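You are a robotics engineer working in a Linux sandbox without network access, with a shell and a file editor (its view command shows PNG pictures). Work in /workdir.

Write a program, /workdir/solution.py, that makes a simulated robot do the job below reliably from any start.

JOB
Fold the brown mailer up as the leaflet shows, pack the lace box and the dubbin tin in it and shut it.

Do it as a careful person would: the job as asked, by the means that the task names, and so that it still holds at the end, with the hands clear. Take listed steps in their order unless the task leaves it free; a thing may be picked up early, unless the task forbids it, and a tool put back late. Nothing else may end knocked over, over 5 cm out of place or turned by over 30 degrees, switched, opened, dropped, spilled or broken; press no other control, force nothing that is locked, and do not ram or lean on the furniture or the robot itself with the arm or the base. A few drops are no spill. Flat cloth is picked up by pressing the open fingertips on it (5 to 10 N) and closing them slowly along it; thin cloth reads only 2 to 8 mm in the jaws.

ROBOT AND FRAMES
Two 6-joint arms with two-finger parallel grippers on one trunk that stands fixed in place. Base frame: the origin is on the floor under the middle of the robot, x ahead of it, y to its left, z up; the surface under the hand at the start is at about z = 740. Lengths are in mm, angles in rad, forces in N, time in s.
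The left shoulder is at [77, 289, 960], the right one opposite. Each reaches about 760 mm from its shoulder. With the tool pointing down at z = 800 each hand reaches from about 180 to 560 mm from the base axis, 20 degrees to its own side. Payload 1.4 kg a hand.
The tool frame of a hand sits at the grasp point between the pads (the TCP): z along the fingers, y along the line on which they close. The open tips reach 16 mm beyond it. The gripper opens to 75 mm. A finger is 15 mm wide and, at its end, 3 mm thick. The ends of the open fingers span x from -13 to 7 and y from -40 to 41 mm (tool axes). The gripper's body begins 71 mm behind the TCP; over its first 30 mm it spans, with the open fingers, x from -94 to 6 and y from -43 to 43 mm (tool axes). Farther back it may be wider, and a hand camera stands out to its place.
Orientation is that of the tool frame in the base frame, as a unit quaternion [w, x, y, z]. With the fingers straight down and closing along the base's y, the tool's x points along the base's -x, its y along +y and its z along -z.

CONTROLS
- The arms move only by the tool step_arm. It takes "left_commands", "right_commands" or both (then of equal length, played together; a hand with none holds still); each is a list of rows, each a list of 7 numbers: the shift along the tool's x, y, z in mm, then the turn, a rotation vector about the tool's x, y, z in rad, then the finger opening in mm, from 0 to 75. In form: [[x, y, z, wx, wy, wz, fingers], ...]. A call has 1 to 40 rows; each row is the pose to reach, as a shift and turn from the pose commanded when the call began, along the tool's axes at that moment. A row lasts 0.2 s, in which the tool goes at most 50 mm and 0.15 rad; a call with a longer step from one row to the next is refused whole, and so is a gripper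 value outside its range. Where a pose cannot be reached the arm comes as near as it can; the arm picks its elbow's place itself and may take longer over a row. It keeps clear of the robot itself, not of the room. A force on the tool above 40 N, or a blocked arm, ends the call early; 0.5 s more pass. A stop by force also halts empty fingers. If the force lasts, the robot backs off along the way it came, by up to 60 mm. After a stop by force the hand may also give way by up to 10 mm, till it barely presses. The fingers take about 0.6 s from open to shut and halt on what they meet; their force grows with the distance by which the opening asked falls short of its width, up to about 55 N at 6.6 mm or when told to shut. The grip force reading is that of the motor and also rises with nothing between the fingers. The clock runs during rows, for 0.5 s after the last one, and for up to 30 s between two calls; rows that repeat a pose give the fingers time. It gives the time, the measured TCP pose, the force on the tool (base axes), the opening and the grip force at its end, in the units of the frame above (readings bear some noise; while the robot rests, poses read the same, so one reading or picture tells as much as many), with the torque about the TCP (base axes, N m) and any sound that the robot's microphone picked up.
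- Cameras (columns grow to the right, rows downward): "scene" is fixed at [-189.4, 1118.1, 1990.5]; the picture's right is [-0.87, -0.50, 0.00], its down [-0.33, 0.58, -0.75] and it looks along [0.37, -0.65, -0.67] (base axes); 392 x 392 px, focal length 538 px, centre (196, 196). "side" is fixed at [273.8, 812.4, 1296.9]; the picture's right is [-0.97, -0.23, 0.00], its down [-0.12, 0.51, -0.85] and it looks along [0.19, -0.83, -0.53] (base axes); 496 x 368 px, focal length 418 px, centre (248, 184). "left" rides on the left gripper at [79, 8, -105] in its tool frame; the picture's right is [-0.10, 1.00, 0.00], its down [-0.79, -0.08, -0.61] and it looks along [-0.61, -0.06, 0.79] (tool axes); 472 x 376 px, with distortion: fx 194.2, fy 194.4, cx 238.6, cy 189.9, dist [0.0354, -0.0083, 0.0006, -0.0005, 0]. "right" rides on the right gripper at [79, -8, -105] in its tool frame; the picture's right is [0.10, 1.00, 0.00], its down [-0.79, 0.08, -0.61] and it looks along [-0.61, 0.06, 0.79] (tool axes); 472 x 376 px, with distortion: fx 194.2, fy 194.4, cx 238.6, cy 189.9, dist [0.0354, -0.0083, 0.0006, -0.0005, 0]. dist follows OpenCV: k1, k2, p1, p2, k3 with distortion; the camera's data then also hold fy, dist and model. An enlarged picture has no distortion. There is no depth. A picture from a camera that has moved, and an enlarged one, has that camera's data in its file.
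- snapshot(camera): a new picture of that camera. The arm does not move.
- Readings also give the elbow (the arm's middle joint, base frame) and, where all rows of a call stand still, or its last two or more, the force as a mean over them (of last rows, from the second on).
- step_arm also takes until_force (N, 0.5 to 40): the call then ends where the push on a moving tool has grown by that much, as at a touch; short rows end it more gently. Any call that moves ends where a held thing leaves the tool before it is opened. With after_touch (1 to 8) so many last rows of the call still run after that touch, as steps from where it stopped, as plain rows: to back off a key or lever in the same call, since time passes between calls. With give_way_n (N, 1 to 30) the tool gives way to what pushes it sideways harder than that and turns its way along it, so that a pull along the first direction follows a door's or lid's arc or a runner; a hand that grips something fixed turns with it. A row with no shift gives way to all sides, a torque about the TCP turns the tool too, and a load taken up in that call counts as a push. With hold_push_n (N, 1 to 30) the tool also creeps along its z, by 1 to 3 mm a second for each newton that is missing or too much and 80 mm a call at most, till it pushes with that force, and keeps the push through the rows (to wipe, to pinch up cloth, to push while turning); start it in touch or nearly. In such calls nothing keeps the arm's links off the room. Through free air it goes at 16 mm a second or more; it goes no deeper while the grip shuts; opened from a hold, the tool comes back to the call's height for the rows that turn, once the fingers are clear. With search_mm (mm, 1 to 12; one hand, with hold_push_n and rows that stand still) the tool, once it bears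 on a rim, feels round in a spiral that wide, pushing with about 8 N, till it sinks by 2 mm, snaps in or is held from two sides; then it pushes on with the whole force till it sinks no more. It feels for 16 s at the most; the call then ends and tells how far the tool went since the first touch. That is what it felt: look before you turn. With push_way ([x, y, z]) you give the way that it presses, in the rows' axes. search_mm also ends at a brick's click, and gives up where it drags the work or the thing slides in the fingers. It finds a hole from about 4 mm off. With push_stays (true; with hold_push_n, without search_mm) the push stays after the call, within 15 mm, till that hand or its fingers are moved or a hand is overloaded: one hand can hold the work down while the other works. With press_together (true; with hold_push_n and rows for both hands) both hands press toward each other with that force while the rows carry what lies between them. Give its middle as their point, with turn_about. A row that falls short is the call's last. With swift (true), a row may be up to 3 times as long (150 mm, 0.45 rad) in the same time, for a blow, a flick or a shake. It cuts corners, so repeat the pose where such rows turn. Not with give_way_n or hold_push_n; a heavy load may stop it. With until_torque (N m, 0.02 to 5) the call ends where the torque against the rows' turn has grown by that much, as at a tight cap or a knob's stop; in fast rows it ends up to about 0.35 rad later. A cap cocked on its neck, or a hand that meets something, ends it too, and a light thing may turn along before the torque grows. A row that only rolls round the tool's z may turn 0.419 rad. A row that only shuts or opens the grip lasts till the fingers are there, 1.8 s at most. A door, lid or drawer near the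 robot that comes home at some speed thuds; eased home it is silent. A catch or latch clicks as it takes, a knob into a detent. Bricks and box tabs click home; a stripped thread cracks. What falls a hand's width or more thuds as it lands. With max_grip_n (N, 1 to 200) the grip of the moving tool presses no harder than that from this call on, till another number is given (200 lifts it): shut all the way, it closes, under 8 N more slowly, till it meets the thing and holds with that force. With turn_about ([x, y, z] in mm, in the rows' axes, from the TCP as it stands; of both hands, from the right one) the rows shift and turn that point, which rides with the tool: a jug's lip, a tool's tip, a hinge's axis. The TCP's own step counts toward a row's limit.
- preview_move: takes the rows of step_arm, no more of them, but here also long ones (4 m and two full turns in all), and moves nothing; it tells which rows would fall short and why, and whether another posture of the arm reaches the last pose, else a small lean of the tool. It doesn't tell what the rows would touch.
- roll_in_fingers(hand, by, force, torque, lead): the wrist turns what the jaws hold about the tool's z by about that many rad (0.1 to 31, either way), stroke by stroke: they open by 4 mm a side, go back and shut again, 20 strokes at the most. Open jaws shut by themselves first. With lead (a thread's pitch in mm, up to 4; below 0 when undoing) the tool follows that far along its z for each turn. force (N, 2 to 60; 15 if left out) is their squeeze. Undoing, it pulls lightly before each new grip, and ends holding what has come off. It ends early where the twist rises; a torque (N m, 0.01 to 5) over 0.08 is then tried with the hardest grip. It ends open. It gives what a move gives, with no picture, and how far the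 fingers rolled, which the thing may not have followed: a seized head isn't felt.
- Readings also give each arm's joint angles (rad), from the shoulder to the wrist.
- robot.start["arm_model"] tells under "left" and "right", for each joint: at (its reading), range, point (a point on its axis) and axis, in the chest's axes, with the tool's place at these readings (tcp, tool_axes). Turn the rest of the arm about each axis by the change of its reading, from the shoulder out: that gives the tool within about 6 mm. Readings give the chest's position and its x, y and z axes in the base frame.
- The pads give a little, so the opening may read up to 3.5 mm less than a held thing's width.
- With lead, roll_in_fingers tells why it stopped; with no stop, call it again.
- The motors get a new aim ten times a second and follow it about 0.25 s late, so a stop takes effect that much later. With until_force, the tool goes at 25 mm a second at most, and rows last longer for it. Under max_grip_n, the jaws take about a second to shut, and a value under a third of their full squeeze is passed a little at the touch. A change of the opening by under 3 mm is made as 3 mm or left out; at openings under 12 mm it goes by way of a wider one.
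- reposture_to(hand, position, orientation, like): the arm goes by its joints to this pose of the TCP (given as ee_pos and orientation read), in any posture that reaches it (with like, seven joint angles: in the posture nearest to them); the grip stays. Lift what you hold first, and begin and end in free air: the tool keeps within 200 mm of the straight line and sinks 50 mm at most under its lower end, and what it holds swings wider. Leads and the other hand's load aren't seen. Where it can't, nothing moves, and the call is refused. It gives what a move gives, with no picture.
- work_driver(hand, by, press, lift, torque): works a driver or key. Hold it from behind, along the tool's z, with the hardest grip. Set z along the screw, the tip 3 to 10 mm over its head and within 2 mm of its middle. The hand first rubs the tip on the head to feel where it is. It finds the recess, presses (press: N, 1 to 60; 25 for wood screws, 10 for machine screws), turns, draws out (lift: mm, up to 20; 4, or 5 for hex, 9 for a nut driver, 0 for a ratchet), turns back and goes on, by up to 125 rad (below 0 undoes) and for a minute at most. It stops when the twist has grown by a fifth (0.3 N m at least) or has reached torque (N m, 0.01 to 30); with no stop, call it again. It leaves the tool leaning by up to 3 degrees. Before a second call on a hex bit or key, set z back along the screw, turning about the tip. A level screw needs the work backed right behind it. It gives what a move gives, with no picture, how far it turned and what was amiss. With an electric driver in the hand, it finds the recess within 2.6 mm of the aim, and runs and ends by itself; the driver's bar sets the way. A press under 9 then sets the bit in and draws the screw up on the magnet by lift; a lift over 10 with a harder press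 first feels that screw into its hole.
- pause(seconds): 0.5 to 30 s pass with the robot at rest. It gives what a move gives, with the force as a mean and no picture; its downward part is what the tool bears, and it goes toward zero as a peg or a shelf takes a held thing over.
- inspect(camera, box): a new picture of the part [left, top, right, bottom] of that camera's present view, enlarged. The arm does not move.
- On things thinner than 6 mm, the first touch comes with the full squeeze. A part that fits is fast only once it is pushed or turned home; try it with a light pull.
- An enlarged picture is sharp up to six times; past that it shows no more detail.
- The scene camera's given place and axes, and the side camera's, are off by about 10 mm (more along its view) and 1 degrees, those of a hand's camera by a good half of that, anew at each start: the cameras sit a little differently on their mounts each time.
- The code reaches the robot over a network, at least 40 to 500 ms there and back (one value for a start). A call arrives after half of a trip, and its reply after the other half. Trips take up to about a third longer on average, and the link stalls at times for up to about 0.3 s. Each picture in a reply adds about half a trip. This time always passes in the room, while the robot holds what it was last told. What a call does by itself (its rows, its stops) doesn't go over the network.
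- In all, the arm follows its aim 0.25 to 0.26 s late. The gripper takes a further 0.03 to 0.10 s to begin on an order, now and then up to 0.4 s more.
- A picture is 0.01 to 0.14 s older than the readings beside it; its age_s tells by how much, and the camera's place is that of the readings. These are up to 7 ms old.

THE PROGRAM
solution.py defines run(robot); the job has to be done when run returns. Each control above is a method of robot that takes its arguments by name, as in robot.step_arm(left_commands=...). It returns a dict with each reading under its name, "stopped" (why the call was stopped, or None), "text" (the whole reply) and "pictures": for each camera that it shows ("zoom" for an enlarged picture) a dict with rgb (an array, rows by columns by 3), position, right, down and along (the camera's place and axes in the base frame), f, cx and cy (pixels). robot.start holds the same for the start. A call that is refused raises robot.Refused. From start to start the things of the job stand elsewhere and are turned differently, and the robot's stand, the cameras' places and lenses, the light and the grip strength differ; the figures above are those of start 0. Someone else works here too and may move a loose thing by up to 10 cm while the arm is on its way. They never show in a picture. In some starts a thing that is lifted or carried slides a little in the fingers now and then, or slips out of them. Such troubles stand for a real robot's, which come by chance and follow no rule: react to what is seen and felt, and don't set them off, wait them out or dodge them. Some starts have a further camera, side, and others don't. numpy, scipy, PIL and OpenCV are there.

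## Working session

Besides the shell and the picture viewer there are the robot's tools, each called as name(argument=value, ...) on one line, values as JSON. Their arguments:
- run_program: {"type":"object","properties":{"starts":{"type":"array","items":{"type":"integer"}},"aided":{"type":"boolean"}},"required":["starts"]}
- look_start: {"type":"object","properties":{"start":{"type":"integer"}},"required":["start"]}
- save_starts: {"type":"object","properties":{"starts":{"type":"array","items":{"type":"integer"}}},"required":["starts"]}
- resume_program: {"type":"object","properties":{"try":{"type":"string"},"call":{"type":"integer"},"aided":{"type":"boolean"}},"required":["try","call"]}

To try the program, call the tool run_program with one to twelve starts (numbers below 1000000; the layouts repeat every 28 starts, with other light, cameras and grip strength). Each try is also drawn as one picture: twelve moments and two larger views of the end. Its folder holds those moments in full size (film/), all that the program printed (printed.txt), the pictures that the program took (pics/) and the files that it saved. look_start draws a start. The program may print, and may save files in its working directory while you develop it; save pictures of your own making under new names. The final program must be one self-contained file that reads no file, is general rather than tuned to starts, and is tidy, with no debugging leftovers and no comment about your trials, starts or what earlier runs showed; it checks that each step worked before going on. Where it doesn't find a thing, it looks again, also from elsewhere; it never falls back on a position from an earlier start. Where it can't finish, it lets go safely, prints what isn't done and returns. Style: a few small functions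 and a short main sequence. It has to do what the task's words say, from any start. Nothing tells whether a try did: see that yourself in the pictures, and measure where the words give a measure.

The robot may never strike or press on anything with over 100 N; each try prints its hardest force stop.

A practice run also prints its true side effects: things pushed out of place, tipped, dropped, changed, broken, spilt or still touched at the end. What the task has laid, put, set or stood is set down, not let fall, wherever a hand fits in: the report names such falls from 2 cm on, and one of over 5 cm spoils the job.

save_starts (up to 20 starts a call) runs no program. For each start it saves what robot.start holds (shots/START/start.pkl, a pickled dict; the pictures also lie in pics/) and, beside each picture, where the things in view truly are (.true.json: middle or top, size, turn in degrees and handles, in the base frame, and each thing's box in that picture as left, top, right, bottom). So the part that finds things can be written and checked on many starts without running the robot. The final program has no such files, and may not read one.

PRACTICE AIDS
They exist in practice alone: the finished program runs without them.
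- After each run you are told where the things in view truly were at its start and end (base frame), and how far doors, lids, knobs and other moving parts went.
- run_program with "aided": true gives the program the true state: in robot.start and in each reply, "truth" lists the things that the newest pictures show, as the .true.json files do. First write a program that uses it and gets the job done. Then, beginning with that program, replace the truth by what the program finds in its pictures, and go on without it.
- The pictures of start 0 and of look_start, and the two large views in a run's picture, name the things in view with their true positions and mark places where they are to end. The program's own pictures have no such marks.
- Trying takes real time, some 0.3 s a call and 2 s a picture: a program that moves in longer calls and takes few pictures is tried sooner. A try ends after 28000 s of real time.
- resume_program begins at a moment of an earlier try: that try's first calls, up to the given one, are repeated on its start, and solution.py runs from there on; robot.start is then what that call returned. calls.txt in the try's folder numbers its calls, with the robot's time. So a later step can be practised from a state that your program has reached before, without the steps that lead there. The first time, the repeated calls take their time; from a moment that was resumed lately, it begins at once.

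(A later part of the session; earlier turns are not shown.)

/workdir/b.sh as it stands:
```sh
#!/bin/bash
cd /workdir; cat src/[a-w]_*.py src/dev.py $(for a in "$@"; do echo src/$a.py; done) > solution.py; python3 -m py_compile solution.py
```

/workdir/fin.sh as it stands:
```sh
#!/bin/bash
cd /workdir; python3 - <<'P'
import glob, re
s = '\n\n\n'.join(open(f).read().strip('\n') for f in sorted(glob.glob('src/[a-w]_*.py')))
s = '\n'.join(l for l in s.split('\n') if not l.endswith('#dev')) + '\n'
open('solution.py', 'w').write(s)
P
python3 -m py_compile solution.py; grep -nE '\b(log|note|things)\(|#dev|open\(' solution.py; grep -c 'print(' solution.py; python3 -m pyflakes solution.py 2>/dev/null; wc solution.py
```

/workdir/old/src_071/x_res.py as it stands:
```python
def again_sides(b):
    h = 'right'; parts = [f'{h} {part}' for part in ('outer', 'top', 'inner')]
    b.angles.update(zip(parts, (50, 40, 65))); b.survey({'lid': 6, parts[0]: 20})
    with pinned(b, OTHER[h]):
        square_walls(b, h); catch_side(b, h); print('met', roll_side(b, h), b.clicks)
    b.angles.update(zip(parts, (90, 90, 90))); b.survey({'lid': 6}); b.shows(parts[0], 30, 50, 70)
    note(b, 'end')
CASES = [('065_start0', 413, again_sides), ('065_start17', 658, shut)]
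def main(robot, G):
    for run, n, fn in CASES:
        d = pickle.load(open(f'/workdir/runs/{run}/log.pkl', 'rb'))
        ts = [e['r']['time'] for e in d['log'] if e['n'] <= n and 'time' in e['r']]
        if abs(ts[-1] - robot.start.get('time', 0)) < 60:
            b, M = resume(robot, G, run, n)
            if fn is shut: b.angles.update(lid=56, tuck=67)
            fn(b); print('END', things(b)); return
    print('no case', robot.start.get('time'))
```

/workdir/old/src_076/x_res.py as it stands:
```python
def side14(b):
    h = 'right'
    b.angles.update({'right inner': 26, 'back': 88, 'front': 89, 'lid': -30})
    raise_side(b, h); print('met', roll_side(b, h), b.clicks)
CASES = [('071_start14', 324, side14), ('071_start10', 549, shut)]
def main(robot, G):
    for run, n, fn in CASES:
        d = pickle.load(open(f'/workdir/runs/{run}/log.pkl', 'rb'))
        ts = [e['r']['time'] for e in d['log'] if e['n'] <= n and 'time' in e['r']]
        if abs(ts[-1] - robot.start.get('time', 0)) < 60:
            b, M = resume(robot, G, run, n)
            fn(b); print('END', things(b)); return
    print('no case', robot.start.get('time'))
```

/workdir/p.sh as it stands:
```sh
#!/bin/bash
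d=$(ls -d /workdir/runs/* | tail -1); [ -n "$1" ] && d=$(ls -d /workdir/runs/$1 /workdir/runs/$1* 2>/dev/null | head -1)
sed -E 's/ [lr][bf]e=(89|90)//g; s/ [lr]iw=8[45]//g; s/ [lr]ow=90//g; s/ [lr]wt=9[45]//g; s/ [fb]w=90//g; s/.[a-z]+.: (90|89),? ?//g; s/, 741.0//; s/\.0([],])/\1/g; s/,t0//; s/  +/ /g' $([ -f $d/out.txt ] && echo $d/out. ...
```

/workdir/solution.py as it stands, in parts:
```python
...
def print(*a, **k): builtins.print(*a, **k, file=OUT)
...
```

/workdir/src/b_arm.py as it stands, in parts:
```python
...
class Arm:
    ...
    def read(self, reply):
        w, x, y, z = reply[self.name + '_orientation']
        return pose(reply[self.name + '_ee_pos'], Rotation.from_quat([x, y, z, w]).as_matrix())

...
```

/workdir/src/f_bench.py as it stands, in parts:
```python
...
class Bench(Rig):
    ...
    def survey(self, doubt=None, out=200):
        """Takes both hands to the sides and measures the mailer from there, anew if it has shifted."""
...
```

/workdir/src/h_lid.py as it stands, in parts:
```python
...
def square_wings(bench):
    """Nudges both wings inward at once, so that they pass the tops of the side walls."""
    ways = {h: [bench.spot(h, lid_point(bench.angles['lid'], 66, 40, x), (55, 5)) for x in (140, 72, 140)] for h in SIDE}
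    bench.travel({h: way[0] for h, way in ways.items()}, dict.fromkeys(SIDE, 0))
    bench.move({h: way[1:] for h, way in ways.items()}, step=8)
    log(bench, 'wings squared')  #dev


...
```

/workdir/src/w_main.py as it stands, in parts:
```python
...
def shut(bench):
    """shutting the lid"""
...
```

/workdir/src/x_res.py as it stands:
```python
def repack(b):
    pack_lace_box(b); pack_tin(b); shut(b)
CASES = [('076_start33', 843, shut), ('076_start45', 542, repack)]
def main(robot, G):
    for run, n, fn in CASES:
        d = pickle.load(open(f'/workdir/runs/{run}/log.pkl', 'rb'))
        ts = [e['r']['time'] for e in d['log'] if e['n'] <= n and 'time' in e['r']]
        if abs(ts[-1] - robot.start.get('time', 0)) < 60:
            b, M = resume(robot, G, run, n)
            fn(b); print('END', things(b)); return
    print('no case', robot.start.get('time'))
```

resume_program(try="076_start33", call=843, aided=true)

```text
start 33: the program ran to its end; ended at 1474 s after 54 calls; force stops 0; side effects: none; picture: runs/079_start33/film.png
truly, at the start (base frame, mm): brown mailer middle [285.0, 86.0, 741.0], turned -89.0 degrees; lace box middle [510.0, -162.0, 748.0], turned -46.0 degrees; brown mailer inside top [289.0, 86.0, 743.0], turned -89.0 degrees; dubbin tin middle [516.0, 395.0, 749.0], turned 150.0 degrees; brown mailer right outer wall middle [288.0, -44.0, 741.0], turned to -0.0 degrees (shut 90.0, open 0.0); brown mailer right wall top middle [289.0, -79.0, 741.0], turned to 0.0 degrees (shut 90.0, open 0.0); brown mailer right inner wall middle [290.0, -114.0, 741.0], turned to 0.0 degrees (shut 90.0, open 0.0); brown mailer right front ear middle [199.0, -38.0, 741.0], turned to -0.0 degrees (shut 90.0, open 0.0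); brown mailer right back ear middle [377.0, -33.0, 741.0], turned to 0.0 degrees (shut 90.0, open 0.0); brown mailer front wall middle [194.0, 83.0, 741.0], turned to 0.0 degrees (shut 90.0, open 0.0); brown mailer back wall middle [375.0, 88.0, 741.0], turned to -0.0 degrees (shut 90.0, open 0.0); brown mailer right lid wing middle [468.0, -20.0, 741.0], turned to 0.0 degrees (shut 90.0, open 0.0); brown mailer lid middle [464.0, 90.0, 741.0], turned to -0.0 degrees (shut 90.0, open 0.0); brown mailer left outer wall middle [281.0, 215.0, 741.0], turned to -0.0 degrees (shut 90.0, open 0.0); brown mailer left front ear middle [192.0, 204.0, 741.0], turned to -0.0 degrees (shut 90.0, open 0.0); brown mailer left inner wall middle [279.0, 285.0, 741.0], turned to 0.0 degrees (shut 90.0, open 0.0)
truly, at the end (base frame, mm): brown mailer left wall top middle [388.0, 97.0, 804.0], turned to 91.1 degrees (shut 90.0, open 0.0); brown mailer right wall top middle [393.0, -94.0, 804.0], turned to 93.1 degrees (shut 90.0, open 0.0); brown mailer right outer wall middle [393.0, -97.0, 773.0], turned to 89.6 degrees (shut 90.0, open 0.0); brown mailer left outer wall middle [387.0, 100.0, 773.0], turned to 89.6 degrees (shut 90.0, open 0.0); brown mailer left lid wing middle [388.0, 89.0, 779.0], turned to 88.8 degrees (shut 90.0, open 0.0); brown mailer right inner wall middle [392.0, -90.0, 773.0], turned to 86.3 degrees (shut 90.0, open 0.0); brown mailer right lid wing middle [393.0, -84.0, 779.0], turned to 93.1 degrees (shut 90.0, open 0.0); brown mailer left inner wall middle [388.0, 93.0, 773.0], turned to 88.5 degrees (shut 90.0, open 0.0); brown mailer lid middle [390.0, 2.0, 802.0], turned to 91.1 degrees (shut 90.0, open 0.0); brown mailer front wall middle [331.0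, 0.0, 773.0], turned to 89.2 degrees (shut 90.0, open 0.0); brown mailer tuck flap middle [334.0, 0.0, 772.0], turned to 88.5 degrees (shut 90.0, open 0.0); brown mailer back wall middle [448.0, 3.0, 773.0], turned to 91.2 degrees (shut 90.0, open 0.0); mailer leaflet middle [747.0, 81.0, 873.0], turned -84.0 degrees
truly, parts that move: brown mailer right outer wall turns from 90 (shut) to 0 (open) degrees: -0 at the start, -0 to 89.6 on the way, 89.6 at the end; brown mailer right wall top turns from 90 (shut) to 0 (open) degrees: 0 at the start, 0 to 93.1 on the way, 93.1 at the end; brown mailer right inner wall turns from 90 (shut) to 0 (open) degrees: 0 at the start, 0 to 86.3 on the way, 86.3 at the end; brown mailer right front ear turns from 90 (shut) to 0 (open) degrees: -0 at the start, -0 to -0 on the way, -0 at the end; brown mailer right back ear turns from 90 (shut) to 0 (open) degrees: 0 at the start, 0 to 89.5 on the way, 89.5 at the end; brown mailer front wall turns from 90 (shut) to 0 (open) degrees: 0 at the start, 0 to 89.5 on the way, 89.2 at the end; brown mailer back wall turns from 90 (shut) to 0 (open) degrees: -0 at the start, -0 to 91.2 on the way, 91.2 at the end; brown mailer right lid wing turns from 90 (shut) to 0 (open) degrees: 0 at the start, 0 to 93.1 on the way, 93.1 at the end
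off #893 [-16.6 -60.4 141.6] F [ 1.1 -0.   0.5] g70 M[390.0, 2.0, 741.0],-89.0,t0 bw=91 fw=89 l=91 lfe=90 liw=88 llw=89 low=90 lwt=91 riw=86 rlw=93 rw
  survey [370.1  -0.2] -88.8 [('lid', 88), ('tuck', 87)] 0.04 #897 M[390.0, 2.0, 741.0],-88.0,t0 bw=91 fw=89 l=91 liw=88 llw=89 low=90 lwt=91 riw=86 r
END lac[399.0, -24.0, 751.0],91.0,t0 inM[26.3  8.1  8. ] dub[391.0, 49.0, 752.0],61.0,t0 inM[-46.9   2.6   9. ]
```

```bash
cd /workdir && ./p.sh | cut -c1-150 | grep -v '^lid -*[012]'
```

```text
nudged #845 [101. -3.2 45.7] F [-0.7 -0. 0.3] g0 M[391, 2],-88 l=-31 liw=88 llw=84 lwt=91 riw=86 rlw=93 rwt=93
lid 30 #864 [ 51. 19.8 139.3] F [-0.3 -2.2 0.6] g0 M[391, 2],-89 l=28 liw=88 llw=84 lwt=91 riw=86 rlw=93 rwt=93 tf=56
lid 45 #865 [ 51.6 1.7 127.5] F [ 0.3 -3. -0.9] g0 M[390, 2],-89 l=42 liw=88 llw=88 lwt=91 riw=86 rlw=93 rwt=93 tf=56
lid 60 #866 [ 50.9 -14.4 109.4] F [ 0.9 -2.9 -0.6] g0 M[390, 2],-89 l=58 liw=88 llw=88 lwt=91 riw=86 rlw=93 rwt=93 tf=56
let go #867 [131. 19.3 153.5] F [1. 1.5 0.4] g0 M[390, 2],-89 bw=91 l=25 liw=88 llw=88 lwt=91 rlw=93 rwt=93 tf=56
half 27 [ 0.9 -5. 0. 0. 0. -0.3] #869 M[390, 2],-89 bw=91 l=25 liw=88 llw=88 lwt=91 riw=86 rlw=93 rwt=93 tf=56
lead lag[2.6 0.7 4.3] #872 [-33.4 -9.2 151.4] F [ 0.3 -0.2 -0. ] g74 M[390, 2],-89 bw=91 l=34 liw=88 llw=88 lwt=91 riw=86 rlw=93 rwt=93 tf=69
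lead lag[2.6 0.7 4.3] #873 [-35.3 -24.9 122.7] F [ 1.3 -1. -2. ] g74 M[390, 2],-89 bw=91 l=47 liw=88 llw=88 lwt=91 riw=86 rlw=93 rwt=93 tf=74
lead lag[11.9 6.5 5.9] #876 [-31.5 -20.4 112.8] F [-2.5 2. -1.7] g69 M[390, 2],-89 bw=91 l=47 liw=88 llw=88 lwt=91 riw=86 rlw=93 rwt=93 tf=89
lead lag[14. 12.6 7.8] #879 [-32.6 -16.7 113.5] F [-4.1 4.8 -1.7] g56 M[390, 2, 742],-89 l=45 liw=88 llw=88 lwt=91 riw=86 rlw=93 rwt=93 tf=106
lead lag[14. 12.6 7.8] #880 [-35.5 -13.2 110.1] F [-1.6 1.3 -1.9] g46 M[390, 2],-89 l=46 liw=88 llw=88 lwt=91 riw=86 rlw=93 rwt=93 tf=118
lead lag[ 6.8 -1.6 7.9] #883 [-34.7 -16.6 107.1] F [ 0.7 3.4 -0.4] g42 M[390, 2],-89 l=47 liw=88 llw=88 lwt=91 riw=86 rlw=93 rwt=93 tf=122
lead lag[ 6.8 -1.6 7.9] #884 [-35. -20.3 100. ] F [ 1.8 1.9 -2.2] g42 M[390, 2],-89 l=53 liw=88 llw=88 lwt=91 riw=86 rlw=93 rwt=93 tf=122
lead lag[ 0.9 -4.4 2.3] #887 [-34.5 -22.7 89.5] F [ 2.2 0.7 -3.4] g43 M[390, 2],-89 bw=91 l=58 liw=88 llw=88 lwt=91 riw=86 rlw=93 rwt=93 tf=125
turned #888 [-32.1 -14.3 85.8] F [-0.2 0.5 -3.1] g44 M[390, 2],-89 bw=91 l=71 liw=88 llw=89 lwt=91 riw=86 rlw=93 rwt=93 tf=108
press 85 0 #890 [-25.2 -18.2 74. ] F [ 1.4 -2. -1.5] g70 M[390, 2],-89 bw=91 fw=89 l=82 liw=88 llw=89 lwt=91 riw=86 rlw=93 rwt=93 tf=96
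press 90 3 #891 [-17.3 -25.9 61.6] F [ 0.2 -0.9 -1.1] g70 M[390, 2],-89 bw=91 fw=89 l=91 liw=88 llw=89 lwt=91 riw=86 rlw=93 rwt=93 tf=89
press 90 12 #892 [-16.9 -26.9 60.3] F [ 0.5 0.2 -11.4] g70 M[390, 2],-89 bw=91 fw=89 l=91 liw=88 llw=89 lwt=91 riw=86 rlw=93 rwt=93 tf=88
off #893 [-16.6 -60.4 141.6] F [ 1.1 -0. 0.5] g70 M[390, 2],-89 bw=91 fw=89 l=91 liw=88 llw=89 lwt=91 riw=86 rlw=93 rwt=93 tf=88
 survey [370.1 -0.2] -88.8 [('lid', 88), ('tuck', 87)] 0.04 #897 M[390, 2],-88 bw=91 fw=89 l=91 liw=88 llw=89 lwt=91 riw=86 rlw=93 rwt=93 tf=88
END lac[399, -24, 751],91 inM[26.3 8.1 8. ] dub[391, 49, 752],61,t0 inM[-46.9 2.6 9. ]
```

```bash
cd /workdir && python3 - <<'E'
s = open('src/x_res.py').read()
s = '''def again(b):
    b.survey({'lid': 25, 'tuck': 11})
    square_wings(b); b.survey({'lid': 6}); shut(b)
CASES = [('078_start33', 876, again)]
''' + s[s.index('def main'):]
open('src/x_res.py', 'w').write(s)
E
./b.sh x_res
```

```text
(no output)
```

resume_program(try="078_start33", call=876, aided=true)

```text
start 33: the program ran to its end; ended at 1526 s after 60 calls; force stops 0; side effects: none; picture: runs/080_start33/film.png
truly, at the start (base frame, mm): brown mailer middle [285.0, 86.0, 741.0], turned -89.0 degrees; lace box middle [510.0, -162.0, 748.0], turned -46.0 degrees; brown mailer inside top [289.0, 86.0, 743.0], turned -89.0 degrees; dubbin tin middle [516.0, 395.0, 749.0], turned 150.0 degrees; brown mailer right outer wall middle [288.0, -44.0, 741.0], turned to -0.0 degrees (shut 90.0, open 0.0); brown mailer right wall top middle [289.0, -79.0, 741.0], turned to 0.0 degrees (shut 90.0, open 0.0); brown mailer right inner wall middle [290.0, -114.0, 741.0], turned to 0.0 degrees (shut 90.0, open 0.0); brown mailer right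 front ear middle [199.0, -38.0, 741.0], turned to -0.0 degrees (shut 90.0, open 0.0); brown mailer right back ear middle [377.0, -33.0, 741.0], turned to 0.0 degrees (shut 90.0, open 0.0); brown mailer front wall middle [194.0, 83.0, 741.0], turned to 0.0 degrees (shut 90.0, open 0.0); brown mailer back wall middle [375.0, 88.0, 741.0], turned to -0.0 degrees (shut 90.0, open 0.0); brown mailer right lid wing middle [468.0, -20.0, 741.0], turned to 0.0 degrees (shut 90.0, open 0.0); brown mailer lid middle [464.0, 90.0, 741.0], turned to -0.0 degrees (shut 90.0, open 0.0); brown mailer left outer wall middle [281.0, 215.0, 741.0], turned to -0.0 degrees (shut 90.0, open 0.0); brown mailer left front ear middle [192.0, 204.0, 741.0], turned to -0.0 degrees (shut 90.0, open 0.0); brown mailer left inner wall middle [279.0, 285.0, 741.0], turned to 0.0 degrees (shut 90.0, open 0.0)
truly, at the end (base frame, mm): brown mailer left wall top middle [381.0, 95.0, 804.0], turned to 94.1 degrees (shut 90.0, open 0.0); brown mailer right wall top middle [332.0, -89.0, 804.0], turned to 93.1 degrees (shut 90.0, open 0.0); brown mailer left outer wall middle [382.0, 98.0, 773.0], turned to 89.6 degrees (shut 90.0, open 0.0); brown mailer right outer wall middle [331.0, -92.0, 773.0], turned to 89.6 degrees (shut 90.0, open 0.0); brown mailer left lid wing middle [379.0, 87.0, 779.0], turned to 89.1 degrees (shut 90.0, open 0.0); brown mailer left inner wall middle [380.0, 91.0, 773.0], turned to 85.2 degrees (shut 90.0, open 0.0); brown mailer right inner wall middle [333.0, -85.0, 773.0], turned to 86.3 degrees (shut 90.0, open 0.0); brown mailer right lid wing middle [335.0, -80.0, 779.0], turned to 93.1 degrees (shut 90.0, open 0.0); brown mailer lid middle [357.0, 3.0, 802.0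], turned to 91.1 degrees (shut 90.0, open 0.0); brown mailer front wall middle [299.0, 18.0, 773.0], turned to 89.2 degrees (shut 90.0, open 0.0); brown mailer tuck flap middle [302.0, 17.0, 772.0], turned to 88.5 degrees (shut 90.0, open 0.0); brown mailer back wall middle [413.0, -12.0, 773.0], turned to 91.2 degrees (shut 90.0, open 0.0); mailer leaflet middle [747.0, 81.0, 873.0], turned -84.0 degrees
truly, parts that move: brown mailer right outer wall turns from 90 (shut) to 0 (open) degrees: -0 at the start, -0 to 89.6 on the way, 89.6 at the end; brown mailer right wall top turns from 90 (shut) to 0 (open) degrees: 0 at the start, 0 to 93.1 on the way, 93.1 at the end; brown mailer right inner wall turns from 90 (shut) to 0 (open) degrees: 0 at the start, 0 to 86.3 on the way, 86.3 at the end; brown mailer right front ear turns from 90 (shut) to 0 (open) degrees: -0 at the start, -0 to -0 on the way, -0 at the end; brown mailer right back ear turns from 90 (shut) to 0 (open) degrees: 0 at the start, 0 to 89.5 on the way, 89.5 at the end; brown mailer front wall turns from 90 (shut) to 0 (open) degrees: 0 at the start, 0 to 89.5 on the way, 89.2 at the end; brown mailer back wall turns from 90 (shut) to 0 (open) degrees: -0 at the start, -0 to 91.2 on the way, 91.2 at the end; brown mailer right lid wing turns from 90 (shut) to 0 (open) degrees: 0 at the start, 0 to 93.2 on the way, 93.1 at the end
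off #932 [-14.6 -61.7 140.4] F [-0.   0.4  0.7] g70 M[356.0, 3.0, 741.0],-105.0,t0 bw=91 fw=89 l=91 lfe=90 liw=85 llw=89 low=90 lwt=94 riw=86 rlw=93 r
  survey [336.3   2.7] -105.0 [('lid', 89), ('tuck', 86)] 0.04 #936 M[356.0, 3.0, 741.0],-105.0,t0 bw=91 fw=89 l=91 liw=85 llw=89 low=90 lwt=94 riw=86
END lac[357.0, -25.0, 751.0],75.0,t0 inM[26.8  8.2  8. ] dub[371.0, 49.0, 752.0],45.0,t0 inM[-48.3   2.6   9. ]
```

```bash
cd /workdir && ./p.sh | cut -c1-150 | grep -v '^lid -*[012]'
```

```text
 survey [338.5 4.9] -104.7 [('lid', 8), ('tuck', 54)] 0.04 #879 M[358, 5],-105 bw=91 l=4 llw=84 riw=86 rlw=93 rwt=93 tf=56
wings squared #881 M[358, 5],-105 bw=91 l=2 llw=89 riw=86 rlw=93 rwt=93 tf=56
 survey [338.2 5.1] -104.7 [('lid', 6)] 0.03 #884 M[358, 5],-105 bw=91 l=2 llw=89 riw=86 rlw=93 rwt=93 tf=56
nudged #886 [101. -1.3 45.6] F [-0.6 -1.4 0.3] g0 M[358, 3],-104 bw=91 l=2 llw=89 riw=86 rlw=93 rwt=93 tf=56
lid 30 #905 [ 50. 20.7 139.5] F [ 1.3 -2.9 -0.3] g0 M[358, 3],-104 bw=91 l=31 llw=89 riw=86 rlw=93 rwt=93 tf=56
lid 45 #906 [ 49.3 1.9 128.4] F [ 0.2 -1.3 -0.5] g0 M[356, 3],-105 bw=91 l=43 llw=89 riw=86 rlw=93 rwt=93 tf=56
lid 60 #907 [ 49.1 -14.2 112.5] F [-0.3 -1.6 -2.4] g0 M[356, 3],-105 bw=91 l=58 llw=89 riw=86 rlw=93 rwt=93 tf=56
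let go #908 [131.7 19.6 153.4] F [ 0.9 -0.7 0.4] g0 M[356, 3],-105 bw=91 l=25 llw=89 riw=86 rlw=93 rwt=93 tf=56
half 28 [ 0.3 0. 0. 0. 0. -0.5] #910 M[356, 3],-105 bw=91 l=25 llw=89 riw=86 rlw=93 rwt=93 tf=56
lead lag[ 3.4 -0.5 4.7] #913 [-32.7 -9.4 151.7] F [-2.5 1.7 -0.2] g74 M[356, 3],-105 bw=91 l=34 llw=89 riw=86 rlw=93 rwt=93 tf=65
lead lag[ 3.4 -0.5 4.7] #914 [-35.4 -23.4 122.8] F [ 1.4 -0.3 -0.9] g74 M[356, 3],-105 bw=91 l=47 llw=89 riw=86 rlw=93 rwt=93 tf=74
lead lag[ 8.8 -1. 4.7] #917 [-32.4 -19.9 112.9] F [-2.4 2.7 -1.3] g69 M[356, 3],-105 bw=91 l=47 llw=89 riw=86 rlw=93 rwt=93 tf=86
lead lag[12.1 -0.3 7.2] #920 [-32. -16.3 111.6] F [-1.8 2.3 -2.4] g56 M[356, 3],-105 bw=91 l=47 llw=89 riw=86 rlw=93 rwt=93 tf=100
lead lag[12.1 -0.3 7.2] #921 [-33.3 -14.4 109.8] F [ 1.1 1.3 -3.1] g46 M[356, 3],-105 l=49 llw=89 riw=86 rlw=93 rwt=93 tf=111
lead lag[6.8 1.7 5.8] #924 [-30.2 -17. 107.1] F [-2.6 2.5 -1.6] g42 M[356, 3],-105 bw=91 l=50 llw=89 riw=86 rlw=93 rwt=93 tf=114
lead lag[6.8 1.7 5.8] #925 [-32.4 -22. 97.4] F [ 1. 2.3 -3.3] g42 M[356, 3],-105 bw=91 l=57 llw=89 riw=86 rlw=93 rwt=93 tf=114
lead lag[6.8 1.7 5.8] #926 [-30.9 -23.1 87.4] F [-1.9 1.6 -3.4] g43 M[356, 3],-105 bw=91 l=62 llw=89 riw=86 rlw=93 rwt=93 tf=117
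turned #927 [-30.4 -16.4 81.2] F [-0.3 -1.1 -1. ] g43 M[356, 3],-105 bw=91 l=77 llw=89 riw=86 rlw=93 rwt=93 tf=100
press 85 0 #929 [-23.4 -20.5 71.5] F [ 2.1 -1.5 -1.6] g70 M[356, 3],-105 bw=91 l=84 llw=89 riw=86 rlw=93 rwt=93 tf=95
press 90 3 #930 [-19.3 -23. 62.7] F [ 1.6 -0.5 -5.7] g70 M[356, 3],-105 bw=91 fw=89 l=91 llw=89 riw=86 rlw=93 rwt=93 tf=88
press 90 12 #931 [-17.8 -24.7 61. ] F [ 0.5 -0.8 -11.8] g70 M[356, 3],-105 bw=91 fw=89 l=91 llw=89 riw=86 rlw=93 rwt=93 tf=88
off #932 [-14.6 -61.7 140.4] F [-0. 0.4 0.7] g70 M[356, 3],-105 bw=91 fw=89 l=91 llw=89 riw=86 rlw=93 rwt=93 tf=88
 survey [336.3 2.7] -105.0 [('lid', 89), ('tuck', 86)] 0.04 #936 M[356, 3],-105 bw=91 fw=89 l=91 llw=89 riw=86 rlw=93 rwt=93 tf=88
END lac[357, -25, 751],75 inM[26.8 8.2 8. ] dub[371, 49, 752],45,t0 inM[-48.3 2.6 9. ]
```

```bash
cd /workdir && cp -r src old/src_080; ./fin.sh; sed -n 76,175p solution.py; grep -n '#' solution.py | grep -v -- '-----'
```

```text
331:    red, _, blue = np.log(rgb / rgb[..., 1:2]).T
2
 1537 10313 73308 solution.py

def wrap(deg):
    return (deg + 180) % 360 - 180


# ---------------------------------------------------------------- arms

SIDE = {'left': 1, 'right': -1}
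OTHER = {'left': 'right', 'right': 'left'}
Q_LOW = np.array([-2.58, -1.535, .035, -1.535, .035, -2.059])
Q_HIGH = np.array([3.02, 2.059, 3.054, 1.535, 3.106, 2.059])
MASSES = [(1, (0, 0, 132), 1.47), (2, (-54, 0, 121), .98), (3, (-54, 0, 58), .47), (4, (0, 0, 5), .4), (5, (0, 0, 60), .75)]
SOFTNESS = np.array([.0038, .004, .0035, .056, .05, .05])
FLEX = np.radians([.05, .05, .05, .4, .4, .4])
DOWN = np.diag([-1., 1, -1])
TIP = pose((0, 0, 16))
HULL = np.array([(x, s * y, z) for x, y, z in ((6, 62, -68), (-70, 62, -68), (-94, 43, -95), (125, 25, -135)) for s in (-1, 1)])


def joint_axes(s):
    return np.array([(0, 0, -s), (0, 1, 0), (0, 1, 0), (0, 1, 0), (-s, 0, 0), (0, 0, -s)], float)


def links(s, q):
    """The frames of the six links and of the TCP; s is 1 for the left arm and -1 for the right."""
    places = [(60, 300 * s, 960), (20, 0, 0), (0, 0, 264), (-60, 0, 245), (0, 0, 74), (0, 0, 0)]
    T, out = np.eye(4), []
    for p, axis, angle in zip(places, joint_axes(s), q - [0, 0, 0, 0, np.pi / 2, 0]):
        T = T @ pose(p, rot(axis * angle))
        out.append(T)
    return out + [T @ pose((44, 0, 166.6))]


def solve_joints(s, T):
    """The joint angles for a TCP pose, and their margin in rad (negative where it is out of reach)."""
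    R = T[:3, :3]
    w = T[:3, 3] - R @ [44, 0, 166.6] - [60, 300 * s, 960]
    azimuth = np.arctan2(w[1], w[0])
    Z = rot([0, 0, -azimuth])
    w, z = Z @ w, Z @ R[:, 2]
    pitch, yaw = np.arctan2(z[0], z[2]) % (2 * np.pi), np.arcsin(np.clip(z[1], -1, 1))
    r, u, fore = w[0] - 74 * np.sin(pitch) - 20, w[2] - 74 * np.cos(pitch), np.hypot(60, 245)
    c = (r * r + u * u - 264 ** 2 - fore ** 2) / (2 * 264 * fore)
    bend = np.arccos(np.clip(c, -1, 1))
    shoulder = np.arctan2(r, u) - np.arctan2(fore * np.sin(bend), 264 + fore * np.cos(bend))
    elbow = bend + np.arctan2(60, 245)
    M = (rot([0, pitch, 0]) @ rot([-yaw, 0, 0])).T @ Z @ R
    q = np.array([-s * azimuth, shoulder, elbow, pitch - shoulder - elbow, np.pi / 2 + s * yaw, -s * np.arctan2(M[1, 0], M[0, 0])])
    return q, min((q - Q_LOW).min(), (Q_HIGH - q).min(), bend - .3 if c < 1 else .7 - c)


def gravity_torque(s, q):
    L = links(s, q)
    weights = np.array([[*apply(L[k], p), 1] for k, p, _ in MASSES]) * np.array([[m] for *_, m in MASSES])
    beyond = np.cumsum(weights[::-1], 0)[::-1]
    torque = np.zeros(6)
    for j in range(1, 5):
        x, y, _ = beyond[j - 1, :3] - beyond[j - 1, 3] * L[j][:3, 3]
        torque[j] = L[j][:3, :3] @ joint_axes(s)[j] @ [-y, x, 0] * 9.81e-3
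    return torque


class Arm:
    """One arm with its errors: joint zeros (6), camera mount (6), foot (3) and sag (2)."""
    SPREAD = np.array([2.] * 6 + [4, 6, 7, 1.5, 1.5, 2.] + [3, 6, 1.5] + [.02, .2])

    def __init__(self, name, start):
        self.name, self.s, self.errors = name, SIDE[name], np.zeros(17)
        self.given_mount = inv(self.read(start)) @ camera_pose(start['pictures'][name])
        self.command, self.gap, self.adrift = self.read(start), 75, False

    def read(self, reply):
        w, x, y, z = reply[self.name + '_orientation']
        return pose(reply[self.name + '_ee_pos'], Rotation.from_quat([x, y, z, w]).as_matrix())

    def joints(self, reply):
        return np.delete(np.array(reply[self.name + '_joint angles'], float), 2)

    def bend(self, q, e):
        give = np.repeat([.05 + e[15], .5 + e[16]], 3)
        return np.radians(e[:6] + give * gravity_torque(self.s, q))

    def true(self, q, e=None):
        """Where the fingertips really are at these joint readings."""
        e = self.errors if e is None else e
        return pose(e[12:15]) @ links(self.s, q + self.bend(q, e))[-1] @ TIP

    def mount(self, e=None):
        """The camera in the fingertip frame."""
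        return inv(TIP) @ self.given_mount @ twist((self.errors if e is None else e)[6:12])

    def solve(self, T):
        """The joint readings that put the fingertips at T, and their margin."""
        q, margin = solve_joints(self.s, pose(-self.errors[12:15]) @ T @ inv(TIP))
        q = q - self.bend(q, self.errors)
        return q, min(margin, (q - Q_LOW).min(), (Q_HIGH - q).min())

    def aim(self, T):
        """The command that puts the fingertips at T; at the edge of the arm's reach the hand is tipped a little."""
        for tip in sorted(range(-12, 13), key=abs):
```

```bash
cd /workdir && cat src/c_vis.py; head -12 solution.py; awk 'length>170' solution.py | wc -l; python3 - <<'E'
import ast
t = ast.parse(open('/workdir/solution.py').read())
defs = [n.name for n in ast.walk(t) if isinstance(n, (ast.FunctionDef, ast.ClassDef))] + [x.id for n in t.body if isinstance(n, ast.Assign) for x in ast.walk(n) if isinstance(x, ast.Name) and isinstance(x.ctx, ast.Store)]
used = {n.id for n in ast.walk(t) if isinstance(n, ast.Name) and isinstance(n.ctx, ast.Load)} | {n.attr for n in ast.walk(t) if isinstance(n, ast.Attribute)}
print('unused', [d for d in defs if d not in used])
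import builtins
stores = {n.id for n in ast.walk(t) if isinstance(n, ast.Name) and isinstance(n.ctx, ast.Store)} | {a.arg for n in ast.walk(t) if isinstance(n, ast.arguments) for a in n.args + n.kwonlyargs + [x for x in (n.vararg, n.kwarg) if x]} | set(defs) | {(a.asname or a.name) for n in ast.walk(t) if isinstance(n, (ast.Import, ast.ImportFrom)) for a in n.names}
print('undefined', {n.id for n in ast.walk(t) if isinstance(n, ast.Name) and n.id not in stores and not hasattr(builtins, n.id)})
for f in ast.walk(t):
    if isinstance(f, ast.FunctionDef):
        st = {n.id for n in ast.walk(f) if isinstance(n, ast.Name) and isinstance(n.ctx, ast.Store)}; ld = {n.id for n in ast.walk(f) if isinstance(n, ast.Name) and isinstance(n.ctx, ast.Load)}
        un = st - ld - {'_'} | {a.arg for a in f.args.args} - ld - {'self'}
        if un: print(f.name, un)
E
```

```text
# ---------------------------------------------------------------- the flat blank and the cameras

TABLE, CARD = 740., 3.
HALF = np.array([
    (0, -111), (7, -113.5), (10.5, -121.7), (95, -121.7), (95, -120), (125, -118), (150, -103.5), (150, -66), (146, -62),
    (98, -62), (98, -60.3), (161.5, -60.3), (161.5, -56.8), (229, -53.8), (229, -43), (232, -42), (232, -22), (229, -21),
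    (229, 21), (232, 22), (232, 42), (229, 43), (229, 53.8), (161.5, 56.8), (161.5, 60.3), (98, 60.3), (98, 62), (146, 62),
    (150, 66), (150, 103.5), (125, 118), (95, 120), (88, 123), (101, 128.5), (113, 137.5), (128, 153.5), (141, 173),
    (141, 212), (88, 229), (87.5, 236.4), (82, 236.4), (82, 275), (80, 283), (76, 289), (70, 292.5), (63, 293.5), (0, 293.5)])
OUTLINE = np.vstack([HALF, (HALF * [-1, 1])[-2:0:-1]])


def camera_pose(c):
    return pose(c['position'], Rotation.from_matrix(np.c_[c['right'], c['down'], c['along']]).as_matrix())


def pixels(c, P):
    """Projects points given in the camera's frame."""
    z = np.maximum(P[..., 2], 1.)
    x, y = P[..., 0] / z, P[..., 1] / z
    if 'dist' in c:
        k, r = c['dist'], np.minimum(x * x + y * y, 3.)
        g = 1 + k[0] * r + k[1] * r * r
        x, y = x * g + 2 * k[2] * x * y + k[3] * (r + 2 * x * x), y * g + k[2] * (r + 2 * y * y) + 2 * k[3] * x * y
    return np.stack([c['f'] * x + c['cx'] - .5, c.get('fy', c['f']) * y + c['cy'] - .5], -1)


def sample(image, u):
    return map_coordinates(image, [u[..., 1], u[..., 0]], order=1, cval=np.nan)


def balance(c):
    """The gains of red, green and blue that take a camera's colour cast off the teal table."""
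    rgb = c['rgb'] + 2.
    red, _, blue = np.log(rgb / rgb[..., 1:2]).T
    table = ((red < -.25) & (abs(blue) < .2)).T & (rgb[..., 1] > 50)
    return np.array([64, 97, 92]) / np.median(rgb[table], 0) if table.sum() > 500 else np.ones(3)


def shades(c):
    """How brown (above 0) or teal (below 0) each pixel is, its red level, and how blue (above 0) or yellow it is."""
    if 'shades' not in c:
        red, green, blue = cv2.split(cv2.GaussianBlur(c['rgb'].astype(np.float32), (0, 0), .6))
        total = red + green + blue + 20
        c['shades'] = (red - green) / total, red, (blue - green) / total
    return c['shades']


def rim(polygon, step=4.):
    """Points along the longer edges of a polygon, with their outward normals."""
    P, N = [], []
    for a, b in zip(polygon, np.roll(polygon, -1, 0)):
        length = norm(b - a)
        if length >= 8:
            n = int(length / step)
            P += [[*(a + (b - a) * (k + .5) / n), 0] for k in range(n)]
            N += [[(b - a)[1] / length, (a - b)[0] / length, 0]] * n
    return np.array(P), np.array(N)


def across(c, X, P, along, out, reach):
    """Short pixel lines across a model's edge: their middles, directions, offsets and points."""
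    u = pixels(c, apply(X, P))
    t = pixels(c, apply(X, P + along)) - u
    n = np.c_[t[:, 1], -t[:, 0]] / (norm(t, axis=1)[:, None] + 1e-9)
    n *= np.sign(((pixels(c, apply(X, P + out)) - u) * n).sum(1))[:, None]
    s = np.arange(-reach - 4, reach + 4.1, .5)
    return u, n, s[8:-8], u[:, None] + n[:, None] * s[None, :, None]


def peak(d, s):
    """The offset and height of the top of each row of d."""
    d = np.nan_to_num(d)
    i, k = np.arange(len(d)), np.clip(d.argmax(1), 1, d.shape[1] - 2)
    a, b, c = d[i, k - 1], d[i, k], d[i, k + 1]
    return s[k] + .25 * np.clip((a - c) / np.minimum(a - 2 * b + c, -1e-6), -1, 1), b


def card_edges(c, X, P, N, reach):
    """Where the picture turns from card to table across these edge points."""
    u, n, s, lines = across(c, X, P, np.cross([0, 0, 1], N), N, reach)
    hue, red = (sample(m, lines) for m in shades(c)[:2])
    drop = np.where((hue[:, 2:-14] > .02) & (hue[:, 16:] < -.05), 1 - red[:, 9:-7] / red[:, 7:-9], 0)
    offset, height = peak(drop, s)
    ok = (height > .08) & (apply(X, P)[:, 2] > 20)
    return P[ok], (u + n * offset[:, None])[ok], n[ok]


def edge_misses(c, X, edges):
    P, found, n = edges
    return ((pixels(c, apply(X, P)) - found) * n).sum(1)


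def fit_outline(c, X, reaches=(26, 20, 14, 10, 6, 4, 3, 2)):
    """Refines X, the flat blank in the camera's frame; also gives the weight matrix of its error."""
    P, N = rim(OUTLINE)
    P, N = (v[(abs(abs(P[:, 1]) - 61) > 2) | (abs(P[:, 0]) > 150)] for v in (P, N))
    for reach in reaches:
        edges = card_edges(c, X, P, N, reach)
        if len(edges[0]) < 70:
            return None
        hold = np.repeat([reach * .1 if reach > 5 else .02, .05], 3)
        fit = least_squares(lambda x: np.r_[edge_misses(c, twist(x) @ X, edges), x * hold], np.zeros(6), loss='cauchy', f_scale=reach / 5)
        X = twist(fit.x) @ X
    if np.median(abs(fit.fun[:-6])) > .5:
        return None
    spread = inv(fit.jac.T @ fit.jac) * 1.5 ** 2 + np.diag([.6, .6, .6, .15, .15, .15]) ** 2
    return X, np.linalg.cholesky(inv(spread)).T


def finger_edges(arm, pictures):
    """The outline of the open fingers in the hand's pictures, which ties the camera to the fingertips."""
    c = pictures[0]
    green = cv2.GaussianBlur(np.mean([p['rgb'][..., 1] for p in pictures], 0), (0, 0), .6)
    z = np.r_[np.arange(-24., -3, 2), np.arange(-62., -31, 2)]
    side = np.c_[0 * z + 6, 37.5 + np.interp(z, [-68, -27, 0], [24.4, 7.4, 3.1]), z]
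    slope = np.c_[0 * z, np.where(z > -27, -.16, -.41), 0 * z + 1]
    P = np.vstack([side, [(6, 39.2, .3)] * 6])
    along = np.vstack([slope, [(0, 1, 0)] * 6])
    out = np.array([(0, 1, 0)] * len(z) + [(0, 0, 1)] * 6)
    P, along, out = (np.vstack([v, v * [1, -1, 1]]) for v in (P, along, out))
    X = inv(arm.mount())
    for reach in (24, 16, 10, 5, 3):
        u, n, s, lines = across(c, X, P, along, out, reach)
        g = sample(green, lines)
        offset, height = peak((g[:, 10:-6] - g[:, 6:-10]) / g[:, 6:-10], s)
        ok = (height > .1) & ((out[:, 2] == 0) | (reach < 12))
        edges = P[ok], (u + n * offset[:, None])[ok], n[ok]
        fit = least_squares(lambda x: np.r_[edge_misses(c, twist(x) @ X, edges), x * np.repeat([.1, .5], 3)], np.zeros(6), loss='cauchy', f_scale=reach / 5)
        X = twist(fit.x) @ X
    return edges


def on_table(x):
    """The mailer's frame from its place and heading: x to its right, y to its back, z up from the top of its floor."""
    return pose((x[0], x[1], TABLE + CARD), rz(x[2]))


def calibrate(rig, series):
    """Fits both arms' errors to series of views (picture, blank in the camera, weight), in each of which the blank lay still.
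    Gives the blank's place in the last series and how far each of its views disagrees."""
    own = {h: [c for views in series for c, _, _ in views if c['hand'] == h] for h in SIDE}
    fingers = {h: finger_edges(rig.arms[h], own[h]) for h in SIDE}
    places = [rig.eye(views[0][0]) @ views[0][1] for views in series]

    def misses(x):
        e = {'left': x[:17], 'right': x[17:34]}
        out = [np.r_[e[h] / Arm.SPREAD, edge_misses(own[h][0], inv(arm.mount(e[h])), fingers[h])] for h, arm in rig.arms.items()]
        for views, place in zip(series, x[34:].reshape(-1, 3)):
            out += [W @ untwist(inv(rig.eye(c, e[c['hand']])) @ on_table(place) @ inv(X)) for c, X, W in views]
        return np.concatenate(out)

    first = np.concatenate([arm.errors for arm in rig.arms.values()] + [(*M[:2, 3], heading(M)) for M in places])
    fit = least_squares(misses, first, loss='soft_l1', f_scale=1.5, ftol=1e-4, max_nfev=40)
    rig.arms['left'].errors, rig.arms['right'].errors = fit.x[:17], fit.x[17:34]
    return on_table(fit.x[-3:]), np.sqrt((fit.fun[-6 * len(series[-1]):].reshape(-1, 6) ** 2).mean(1))


def hand(h, p, lean=0., tip=0., roll=0.):
    """A fingertip pose, written for the right hand (the left is its mirror image) with x to the right and y ahead.
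    At rest the fingers point down and the camera faces the robot. roll swings the camera to the hand's own side,
    then tip points the fingers away from the robot and lean points them at the middle."""
    s = -SIDE[h]
    return pose((s * p[0], p[1], p[2]), ry(s * lean) @ rx(tip) @ rz(s * roll + 90) @ DOWN)


import re
from contextlib import contextmanager, suppress
from functools import partial

import cv2
import numpy as np
from scipy.ndimage import map_coordinates
from scipy.optimize import least_squares
from scipy.spatial.transform import Rotation

inv, norm = np.linalg.inv, np.linalg.norm

0
unused ['run']
undefined {'trouble'}
```

```bash
cd /workdir && python3 - <<'E'
s = open('src/a_geom.py').read().lstrip('\n')
open('src/a_geom.py', 'w').write('"""Folds the brown mailer, packs the lace box and the dubbin tin in it and shuts it."""\n' + s)
E
./fin.sh; head -4 solution.py; cp solution.py old/final_081.py
```

```text
332:    red, _, blue = np.log(rgb / rgb[..., 1:2]).T
2
 1538 10330 73396 solution.py
"""Folds the brown mailer, packs the lace box and the dubbin tin in it and shuts it."""
import re
from contextlib import contextmanager, suppress
from functools import partial
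```

run_program(starts=[100,101,102,103,104,105,106,107,108,109,110,111])

```text
start 100: the program ran to its end; ended at 1062 s after 548 calls; force stops 3, the hardest at 40 N; side effects: none; picture: runs/081_start100/film.png
truly, at the start (base frame, mm): brown mailer middle [275.0, -59.0, 741.0], turned -64.0 degrees; lace box middle [196.0, -397.0, 748.0], turned 70.0 degrees; brown mailer inside top [278.0, -58.0, 743.0], turned -64.0 degrees; dubbin tin middle [419.0, 413.0, 749.0], turned -59.0 degrees; brown mailer right outer wall middle [332.0, -176.0, 741.0], turned to -0.0 degrees (shut 90.0, open 0.0); brown mailer right front ear middle [248.0, -207.0, 741.0], turned to -0.0 degrees (shut 90.0, open 0.0); brown mailer right wall top middle [347.0, -208.0, 741.0], turned to 0.0 degrees (shut 90.0, open 0.0); brown mailer front wall middle [194.0, -99.0, 741.0], turned to 0.0 degrees (shut 90.0, open 0.0); brown mailer right inner wall middle [362.0, -238.0, 741.0], turned to 0.0 degrees (shut 90.0, open 0.0); brown mailer right back ear middle [408.0, -129.0, 741.0], turned to 0.0 degrees (shut 90.0, open 0.0); brown mailer back wall middle [356.0, -20.0, 741.0], turned to -0.0 degrees (shut 90.0, open 0.0); brown mailer right lid wing middle [485.0, -80.0, 741.0], turned to 0.0 degrees (shut 90.0, open 0.0); brown mailer left front ear middle [142.0, 11.0, 741.0], turned to -0.0 degrees (shut 90.0, open 0.0); brown mailer left outer wall middle [218.0, 58.0, 741.0], turned to -0.0 degrees (shut 90.0, open 0.0); brown mailer lid middle [436.0, 19.0, 741.0], turned to -0.0 degrees (shut 90.0, open 0.0); brown mailer left back ear middle [302.0, 89.0, 741.0], turned to 0.0 degrees (shut 90.0, open 0.0)
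truly, at the end (base frame, mm): brown mailer middle [369.0, -25.0, 741.0], turned -90.0 degrees; lace box middle [341.0, -470.0, 748.0], turned 177.0 degrees; brown mailer inside top [373.0, -25.0, 743.0], turned -90.0 degrees; dubbin tin middle [419.0, 413.0, 749.0], turned -59.0 degrees; brown mailer right inner wall middle [370.0, -199.0, 777.0], turned to 72.7 degrees (shut 90.0, open 0.0); brown mailer lid middle [469.0, -25.0, 848.0], turned to -36.6 degrees (shut 90.0, open 0.0); brown mailer front wall middle [312.0, -25.0, 773.0], turned to 92.2 degrees (shut 90.0, open 0.0); brown mailer back wall middle [430.0, -25.0, 773.0], turned to 86.6 degrees (shut 90.0, open 0.0); brown mailer left front ear middle [338.0, 71.0, 771.0], turned to 87.4 degrees (shut 90.0, open 0.0); brown mailer left back ear middle [404.0, 71.0, 773.0], turned to 86.5 degrees (shut 90.0, open 0.0); brown mailer right wall top middle [370.0, -190.0, 747.0], turned to 1.6 degrees (shut 90.0, open 0.0); brown mailer left lid wing middle [469.0, 85.0, 849.0], turned to 0.1 degrees (shut 90.0, open 0.0); brown mailer right front ear middle [338.0, -121.0, 771.0], turned to 87.9 degrees (shut 90.0, open 0.0); brown mailer tuck flap middle [518.0, -25.0, 917.0], turned to 14.1 degrees (shut 90.0, open 0.0); brown mailer right outer wall middle [370.0, -155.0, 744.0], turned to 4.2 degrees (shut 90.0, open 0.0); brown mailer right lid wing middle [470.0, -135.0, 849.0], turned to -0.3 degrees (shut 90.0, open 0.0)
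truly, parts that move: brown mailer right outer wall turns from 90 (shut) to 0 (open) degrees: -0 at the start, -0 to 21.6 on the way, 4.2 at the end; brown mailer right front ear turns from 90 (shut) to 0 (open) degrees: -0 at the start, -72.1 to 153 on the way, 87.9 at the end; brown mailer right wall top turns from 90 (shut) to 0 (open) degrees: 0 at the start, -3.2 to 14.8 on the way, 1.6 at the end; brown mailer front wall turns from 90 (shut) to 0 (open) degrees: 0 at the start, 0 to 159.2 on the way, 92.2 at the end; brown mailer right inner wall turns from 90 (shut) to 0 (open) degrees: 0 at the start, -0.1 to 154.7 on the way, 72.7 at the end; brown mailer right back ear turns from 90 (shut) to 0 (open) degrees: 0 at the start, -73.1 to 147.7 on the way, 84.8 at the end; brown mailer back wall turns from 90 (shut) to 0 (open) degrees: -0 at the start, -0 to 159.5 on the way, 86.6 at the end; brown mailer right lid wing turns from 90 (shut) to 0 (open) degrees: 0 at the start, -1.2 to 4.2 on the way, -0.3 at the end
Stopped: the right inner flap would not come off the table. Not done: rolling and locking the side walls, folding the lid's wings and tuck, packing the lace box, packing the dubbin tin, shutting the lid.

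start 101: the program ran to its end; ended at 1212 s after 705 calls; force stops 2, the hardest at 41 N; side effects: none; picture: runs/081_start101/film.png
truly, at the start (base frame, mm): brown mailer middle [472.0, -21.0, 741.0], turned -54.0 degrees; lace box middle [424.0, -321.0, 748.0], turned -128.0 degrees; brown mailer inside top [476.0, -18.0, 743.0], turned -54.0 degrees; dubbin tin middle [582.0, 330.0, 749.0], turned 136.0 degrees; brown mailer front wall middle [399.0, -74.0, 741.0], turned to 0.0 degrees (shut 90.0, open 0.0); brown mailer left front ear middle [329.0, 25.0, 741.0], turned to -0.0 degrees (shut 90.0, open 0.0); brown mailer right front ear middle [471.0, -171.0, 741.0], turned to -0.0 degrees (shut 90.0, open 0.0); brown mailer left outer wall middle [396.0, 85.0, 741.0], turned to -0.0 degrees (shut 90.0, open 0.0); brown mailer left wall top middle [376.0, 113.0, 741.0], turned to 0.0 degrees (shut 90.0, open 0.0); brown mailer right outer wall middle [549.0, -126.0, 741.0], turned to -0.0 degrees (shut 90.0, open 0.0); brown mailer left inner wall middle [355.0, 141.0, 741.0], turned to 0.0 degrees (shut 90.0, open 0.0); brown mailer right wall top middle [569.0, -154.0, 741.0], turned to 0.0 degrees (shut 90.0, open 0.0); brown mailer back wall middle [546.0, 33.0, 741.0], turned to -0.0 degrees (shut 90.0, open 0.0); brown mailer right inner wall middle [589.0, -182.0, 741.0], turned to 0.0 degrees (shut 90.0, open 0.0); brown mailer left back ear middle [473.0, 130.0, 741.0], turned to 0.0 degrees (shut 90.0, open 0.0); brown mailer right back ear middle [616.0, -66.0, 741.0], turned to 0.0 degrees (shut 90.0, open 0.0)
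truly, at the end (base frame, mm): brown mailer middle [385.0, -7.0, 741.0], turned -89.0 degrees; lace box middle [390.0, -31.0, 751.0], turned -89.0 degrees; brown mailer inside top [389.0, -7.0, 743.0], turned -89.0 degrees; dubbin tin middle [386.0, 43.0, 752.0], turned 107.0 degrees; brown mailer left wall top middle [383.0, 88.0, 804.0], turned to 94.1 degrees (shut 90.0, open 0.0); brown mailer right wall top middle [386.0, -102.0, 805.0], turned to 78.6 degrees (shut 90.0, open 0.0); brown mailer left front ear middle [350.0, 88.0, 772.0], turned to 89.5 degrees (shut 90.0, open 0.0); brown mailer left outer wall middle [383.0, 92.0, 773.0], turned to 89.6 degrees (shut 90.0, open 0.0); brown mailer right front ear middle [353.0, -102.0, 772.0], turned to 89.5 degrees (shut 90.0, open 0.0); brown mailer right outer wall middle [386.0, -105.0, 773.0], turned to 89.7 degrees (shut 90.0, open 0.0); brown mailer left lid wing middle [384.0, 80.0, 779.0], turned to 91.5 degrees (shut 90.0, open 0.0); brown mailer left inner wall middle [383.0, 85.0, 773.0], turned to 85.2 degrees (shut 90.0, open 0.0); brown mailer right inner wall middle [386.0, -98.0, 775.0], turned to 100.6 degrees (shut 90.0, open 0.0); brown mailer right lid wing middle [386.0, -92.0, 779.0], turned to 94.7 degrees (shut 90.0, open 0.0); brown mailer left back ear middle [415.0, 89.0, 771.0], turned to 89.5 degrees (shut 90.0, open 0.0); brown mailer right back ear middle [418.0, -101.0, 771.0], turned to 89.5 degrees (shut 90.0, open 0.0)
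truly, parts that move: brown mailer front wall turns from 90 (shut) to 0 (open) degrees: 0 at the start, 0 to 154.3 on the way, 89.2 at the end; brown mailer left front ear turns from 90 (shut) to 0 (open) degrees: -0 at the start, -56.4 to 150.4 on the way, 89.5 at the end; brown mailer right front ear turns from 90 (shut) to 0 (open) degrees: -0 at the start, -56.4 to 137.3 on the way, 89.5 at the end; brown mailer left outer wall turns from 90 (shut) to 0 (open) degrees: -0 at the start, -0 to 90.4 on the way, 89.6 at the end; brown mailer left wall top turns from 90 (shut) to 0 (open) degrees: 0 at the start, -0.6 to 98.8 on the way, 94.1 at the end; brown mailer right outer wall turns from 90 (shut) to 0 (open) degrees: -0 at the start, -0 to 90.9 on the way, 89.7 at the end; brown mailer left inner wall turns from 90 (shut) to 0 (open) degrees: 0 at the start, 0 to 105.9 on the way, 85.2 at the end; brown mailer right wall top turns from 90 (shut) to 0 (open) degrees: 0 at the start, -0.1 to 79.9 on the way, 78.6 at the end
The mailer is folded, packed and shut.

start 102: the program ran to its end; ended at 1328 s after 762 calls; force stops 0; side effects: none; picture: runs/081_start102/film.png
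truly, at the start (base frame, mm): brown mailer middle [281.0, 70.0, 741.0], turned -92.0 degrees; lace box middle [435.0, -204.0, 748.0], turned 50.0 degrees; brown mailer inside top [285.0, 70.0, 743.0], turned -92.0 degrees; dubbin tin middle [317.0, 392.0, 749.0], turned -66.0 degrees; brown mailer left inner wall middle [287.0, 269.0, 741.0], turned to 0.0 degrees (shut 90.0, open 0.0); brown mailer left wall top middle [286.0, 235.0, 741.0], turned to 0.0 degrees (shut 90.0, open 0.0); brown mailer left back ear middle [374.0, 189.0, 741.0], turned to 0.0 degrees (shut 90.0, open 0.0); brown mailer left outer wall middle [285.0, 200.0, 741.0], turned to -0.0 degrees (shut 90.0, open 0.0); brown mailer right outer wall middle [278.0, -60.0, 741.0], turned to -0.0 degrees (shut 90.0, open 0.0); brown mailer right wall top middle [277.0, -95.0, 741.0], turned to 0.0 degrees (shut 90.0, open 0.0); brown mailer right front ear middle [189.0, -48.0, 741.0], turned to -0.0 degrees (shut 90.0, open 0.0); brown mailer left lid wing middle [465.0, 175.0, 741.0], turned to 0.0 degrees (shut 90.0, open 0.0); brown mailer right inner wall middle [276.0, -129.0, 741.0], turned to 0.0 degrees (shut 90.0, open 0.0); brown mailer right back ear middle [367.0, -53.0, 741.0], turned to 0.0 degrees (shut 90.0, open 0.0); brown mailer left front ear middle [196.0, 194.0, 741.0], turned to -0.0 degrees (shut 90.0, open 0.0); brown mailer front wall middle [191.0, 73.0, 741.0], turned to 0.0 degrees (shut 90.0, open 0.0)
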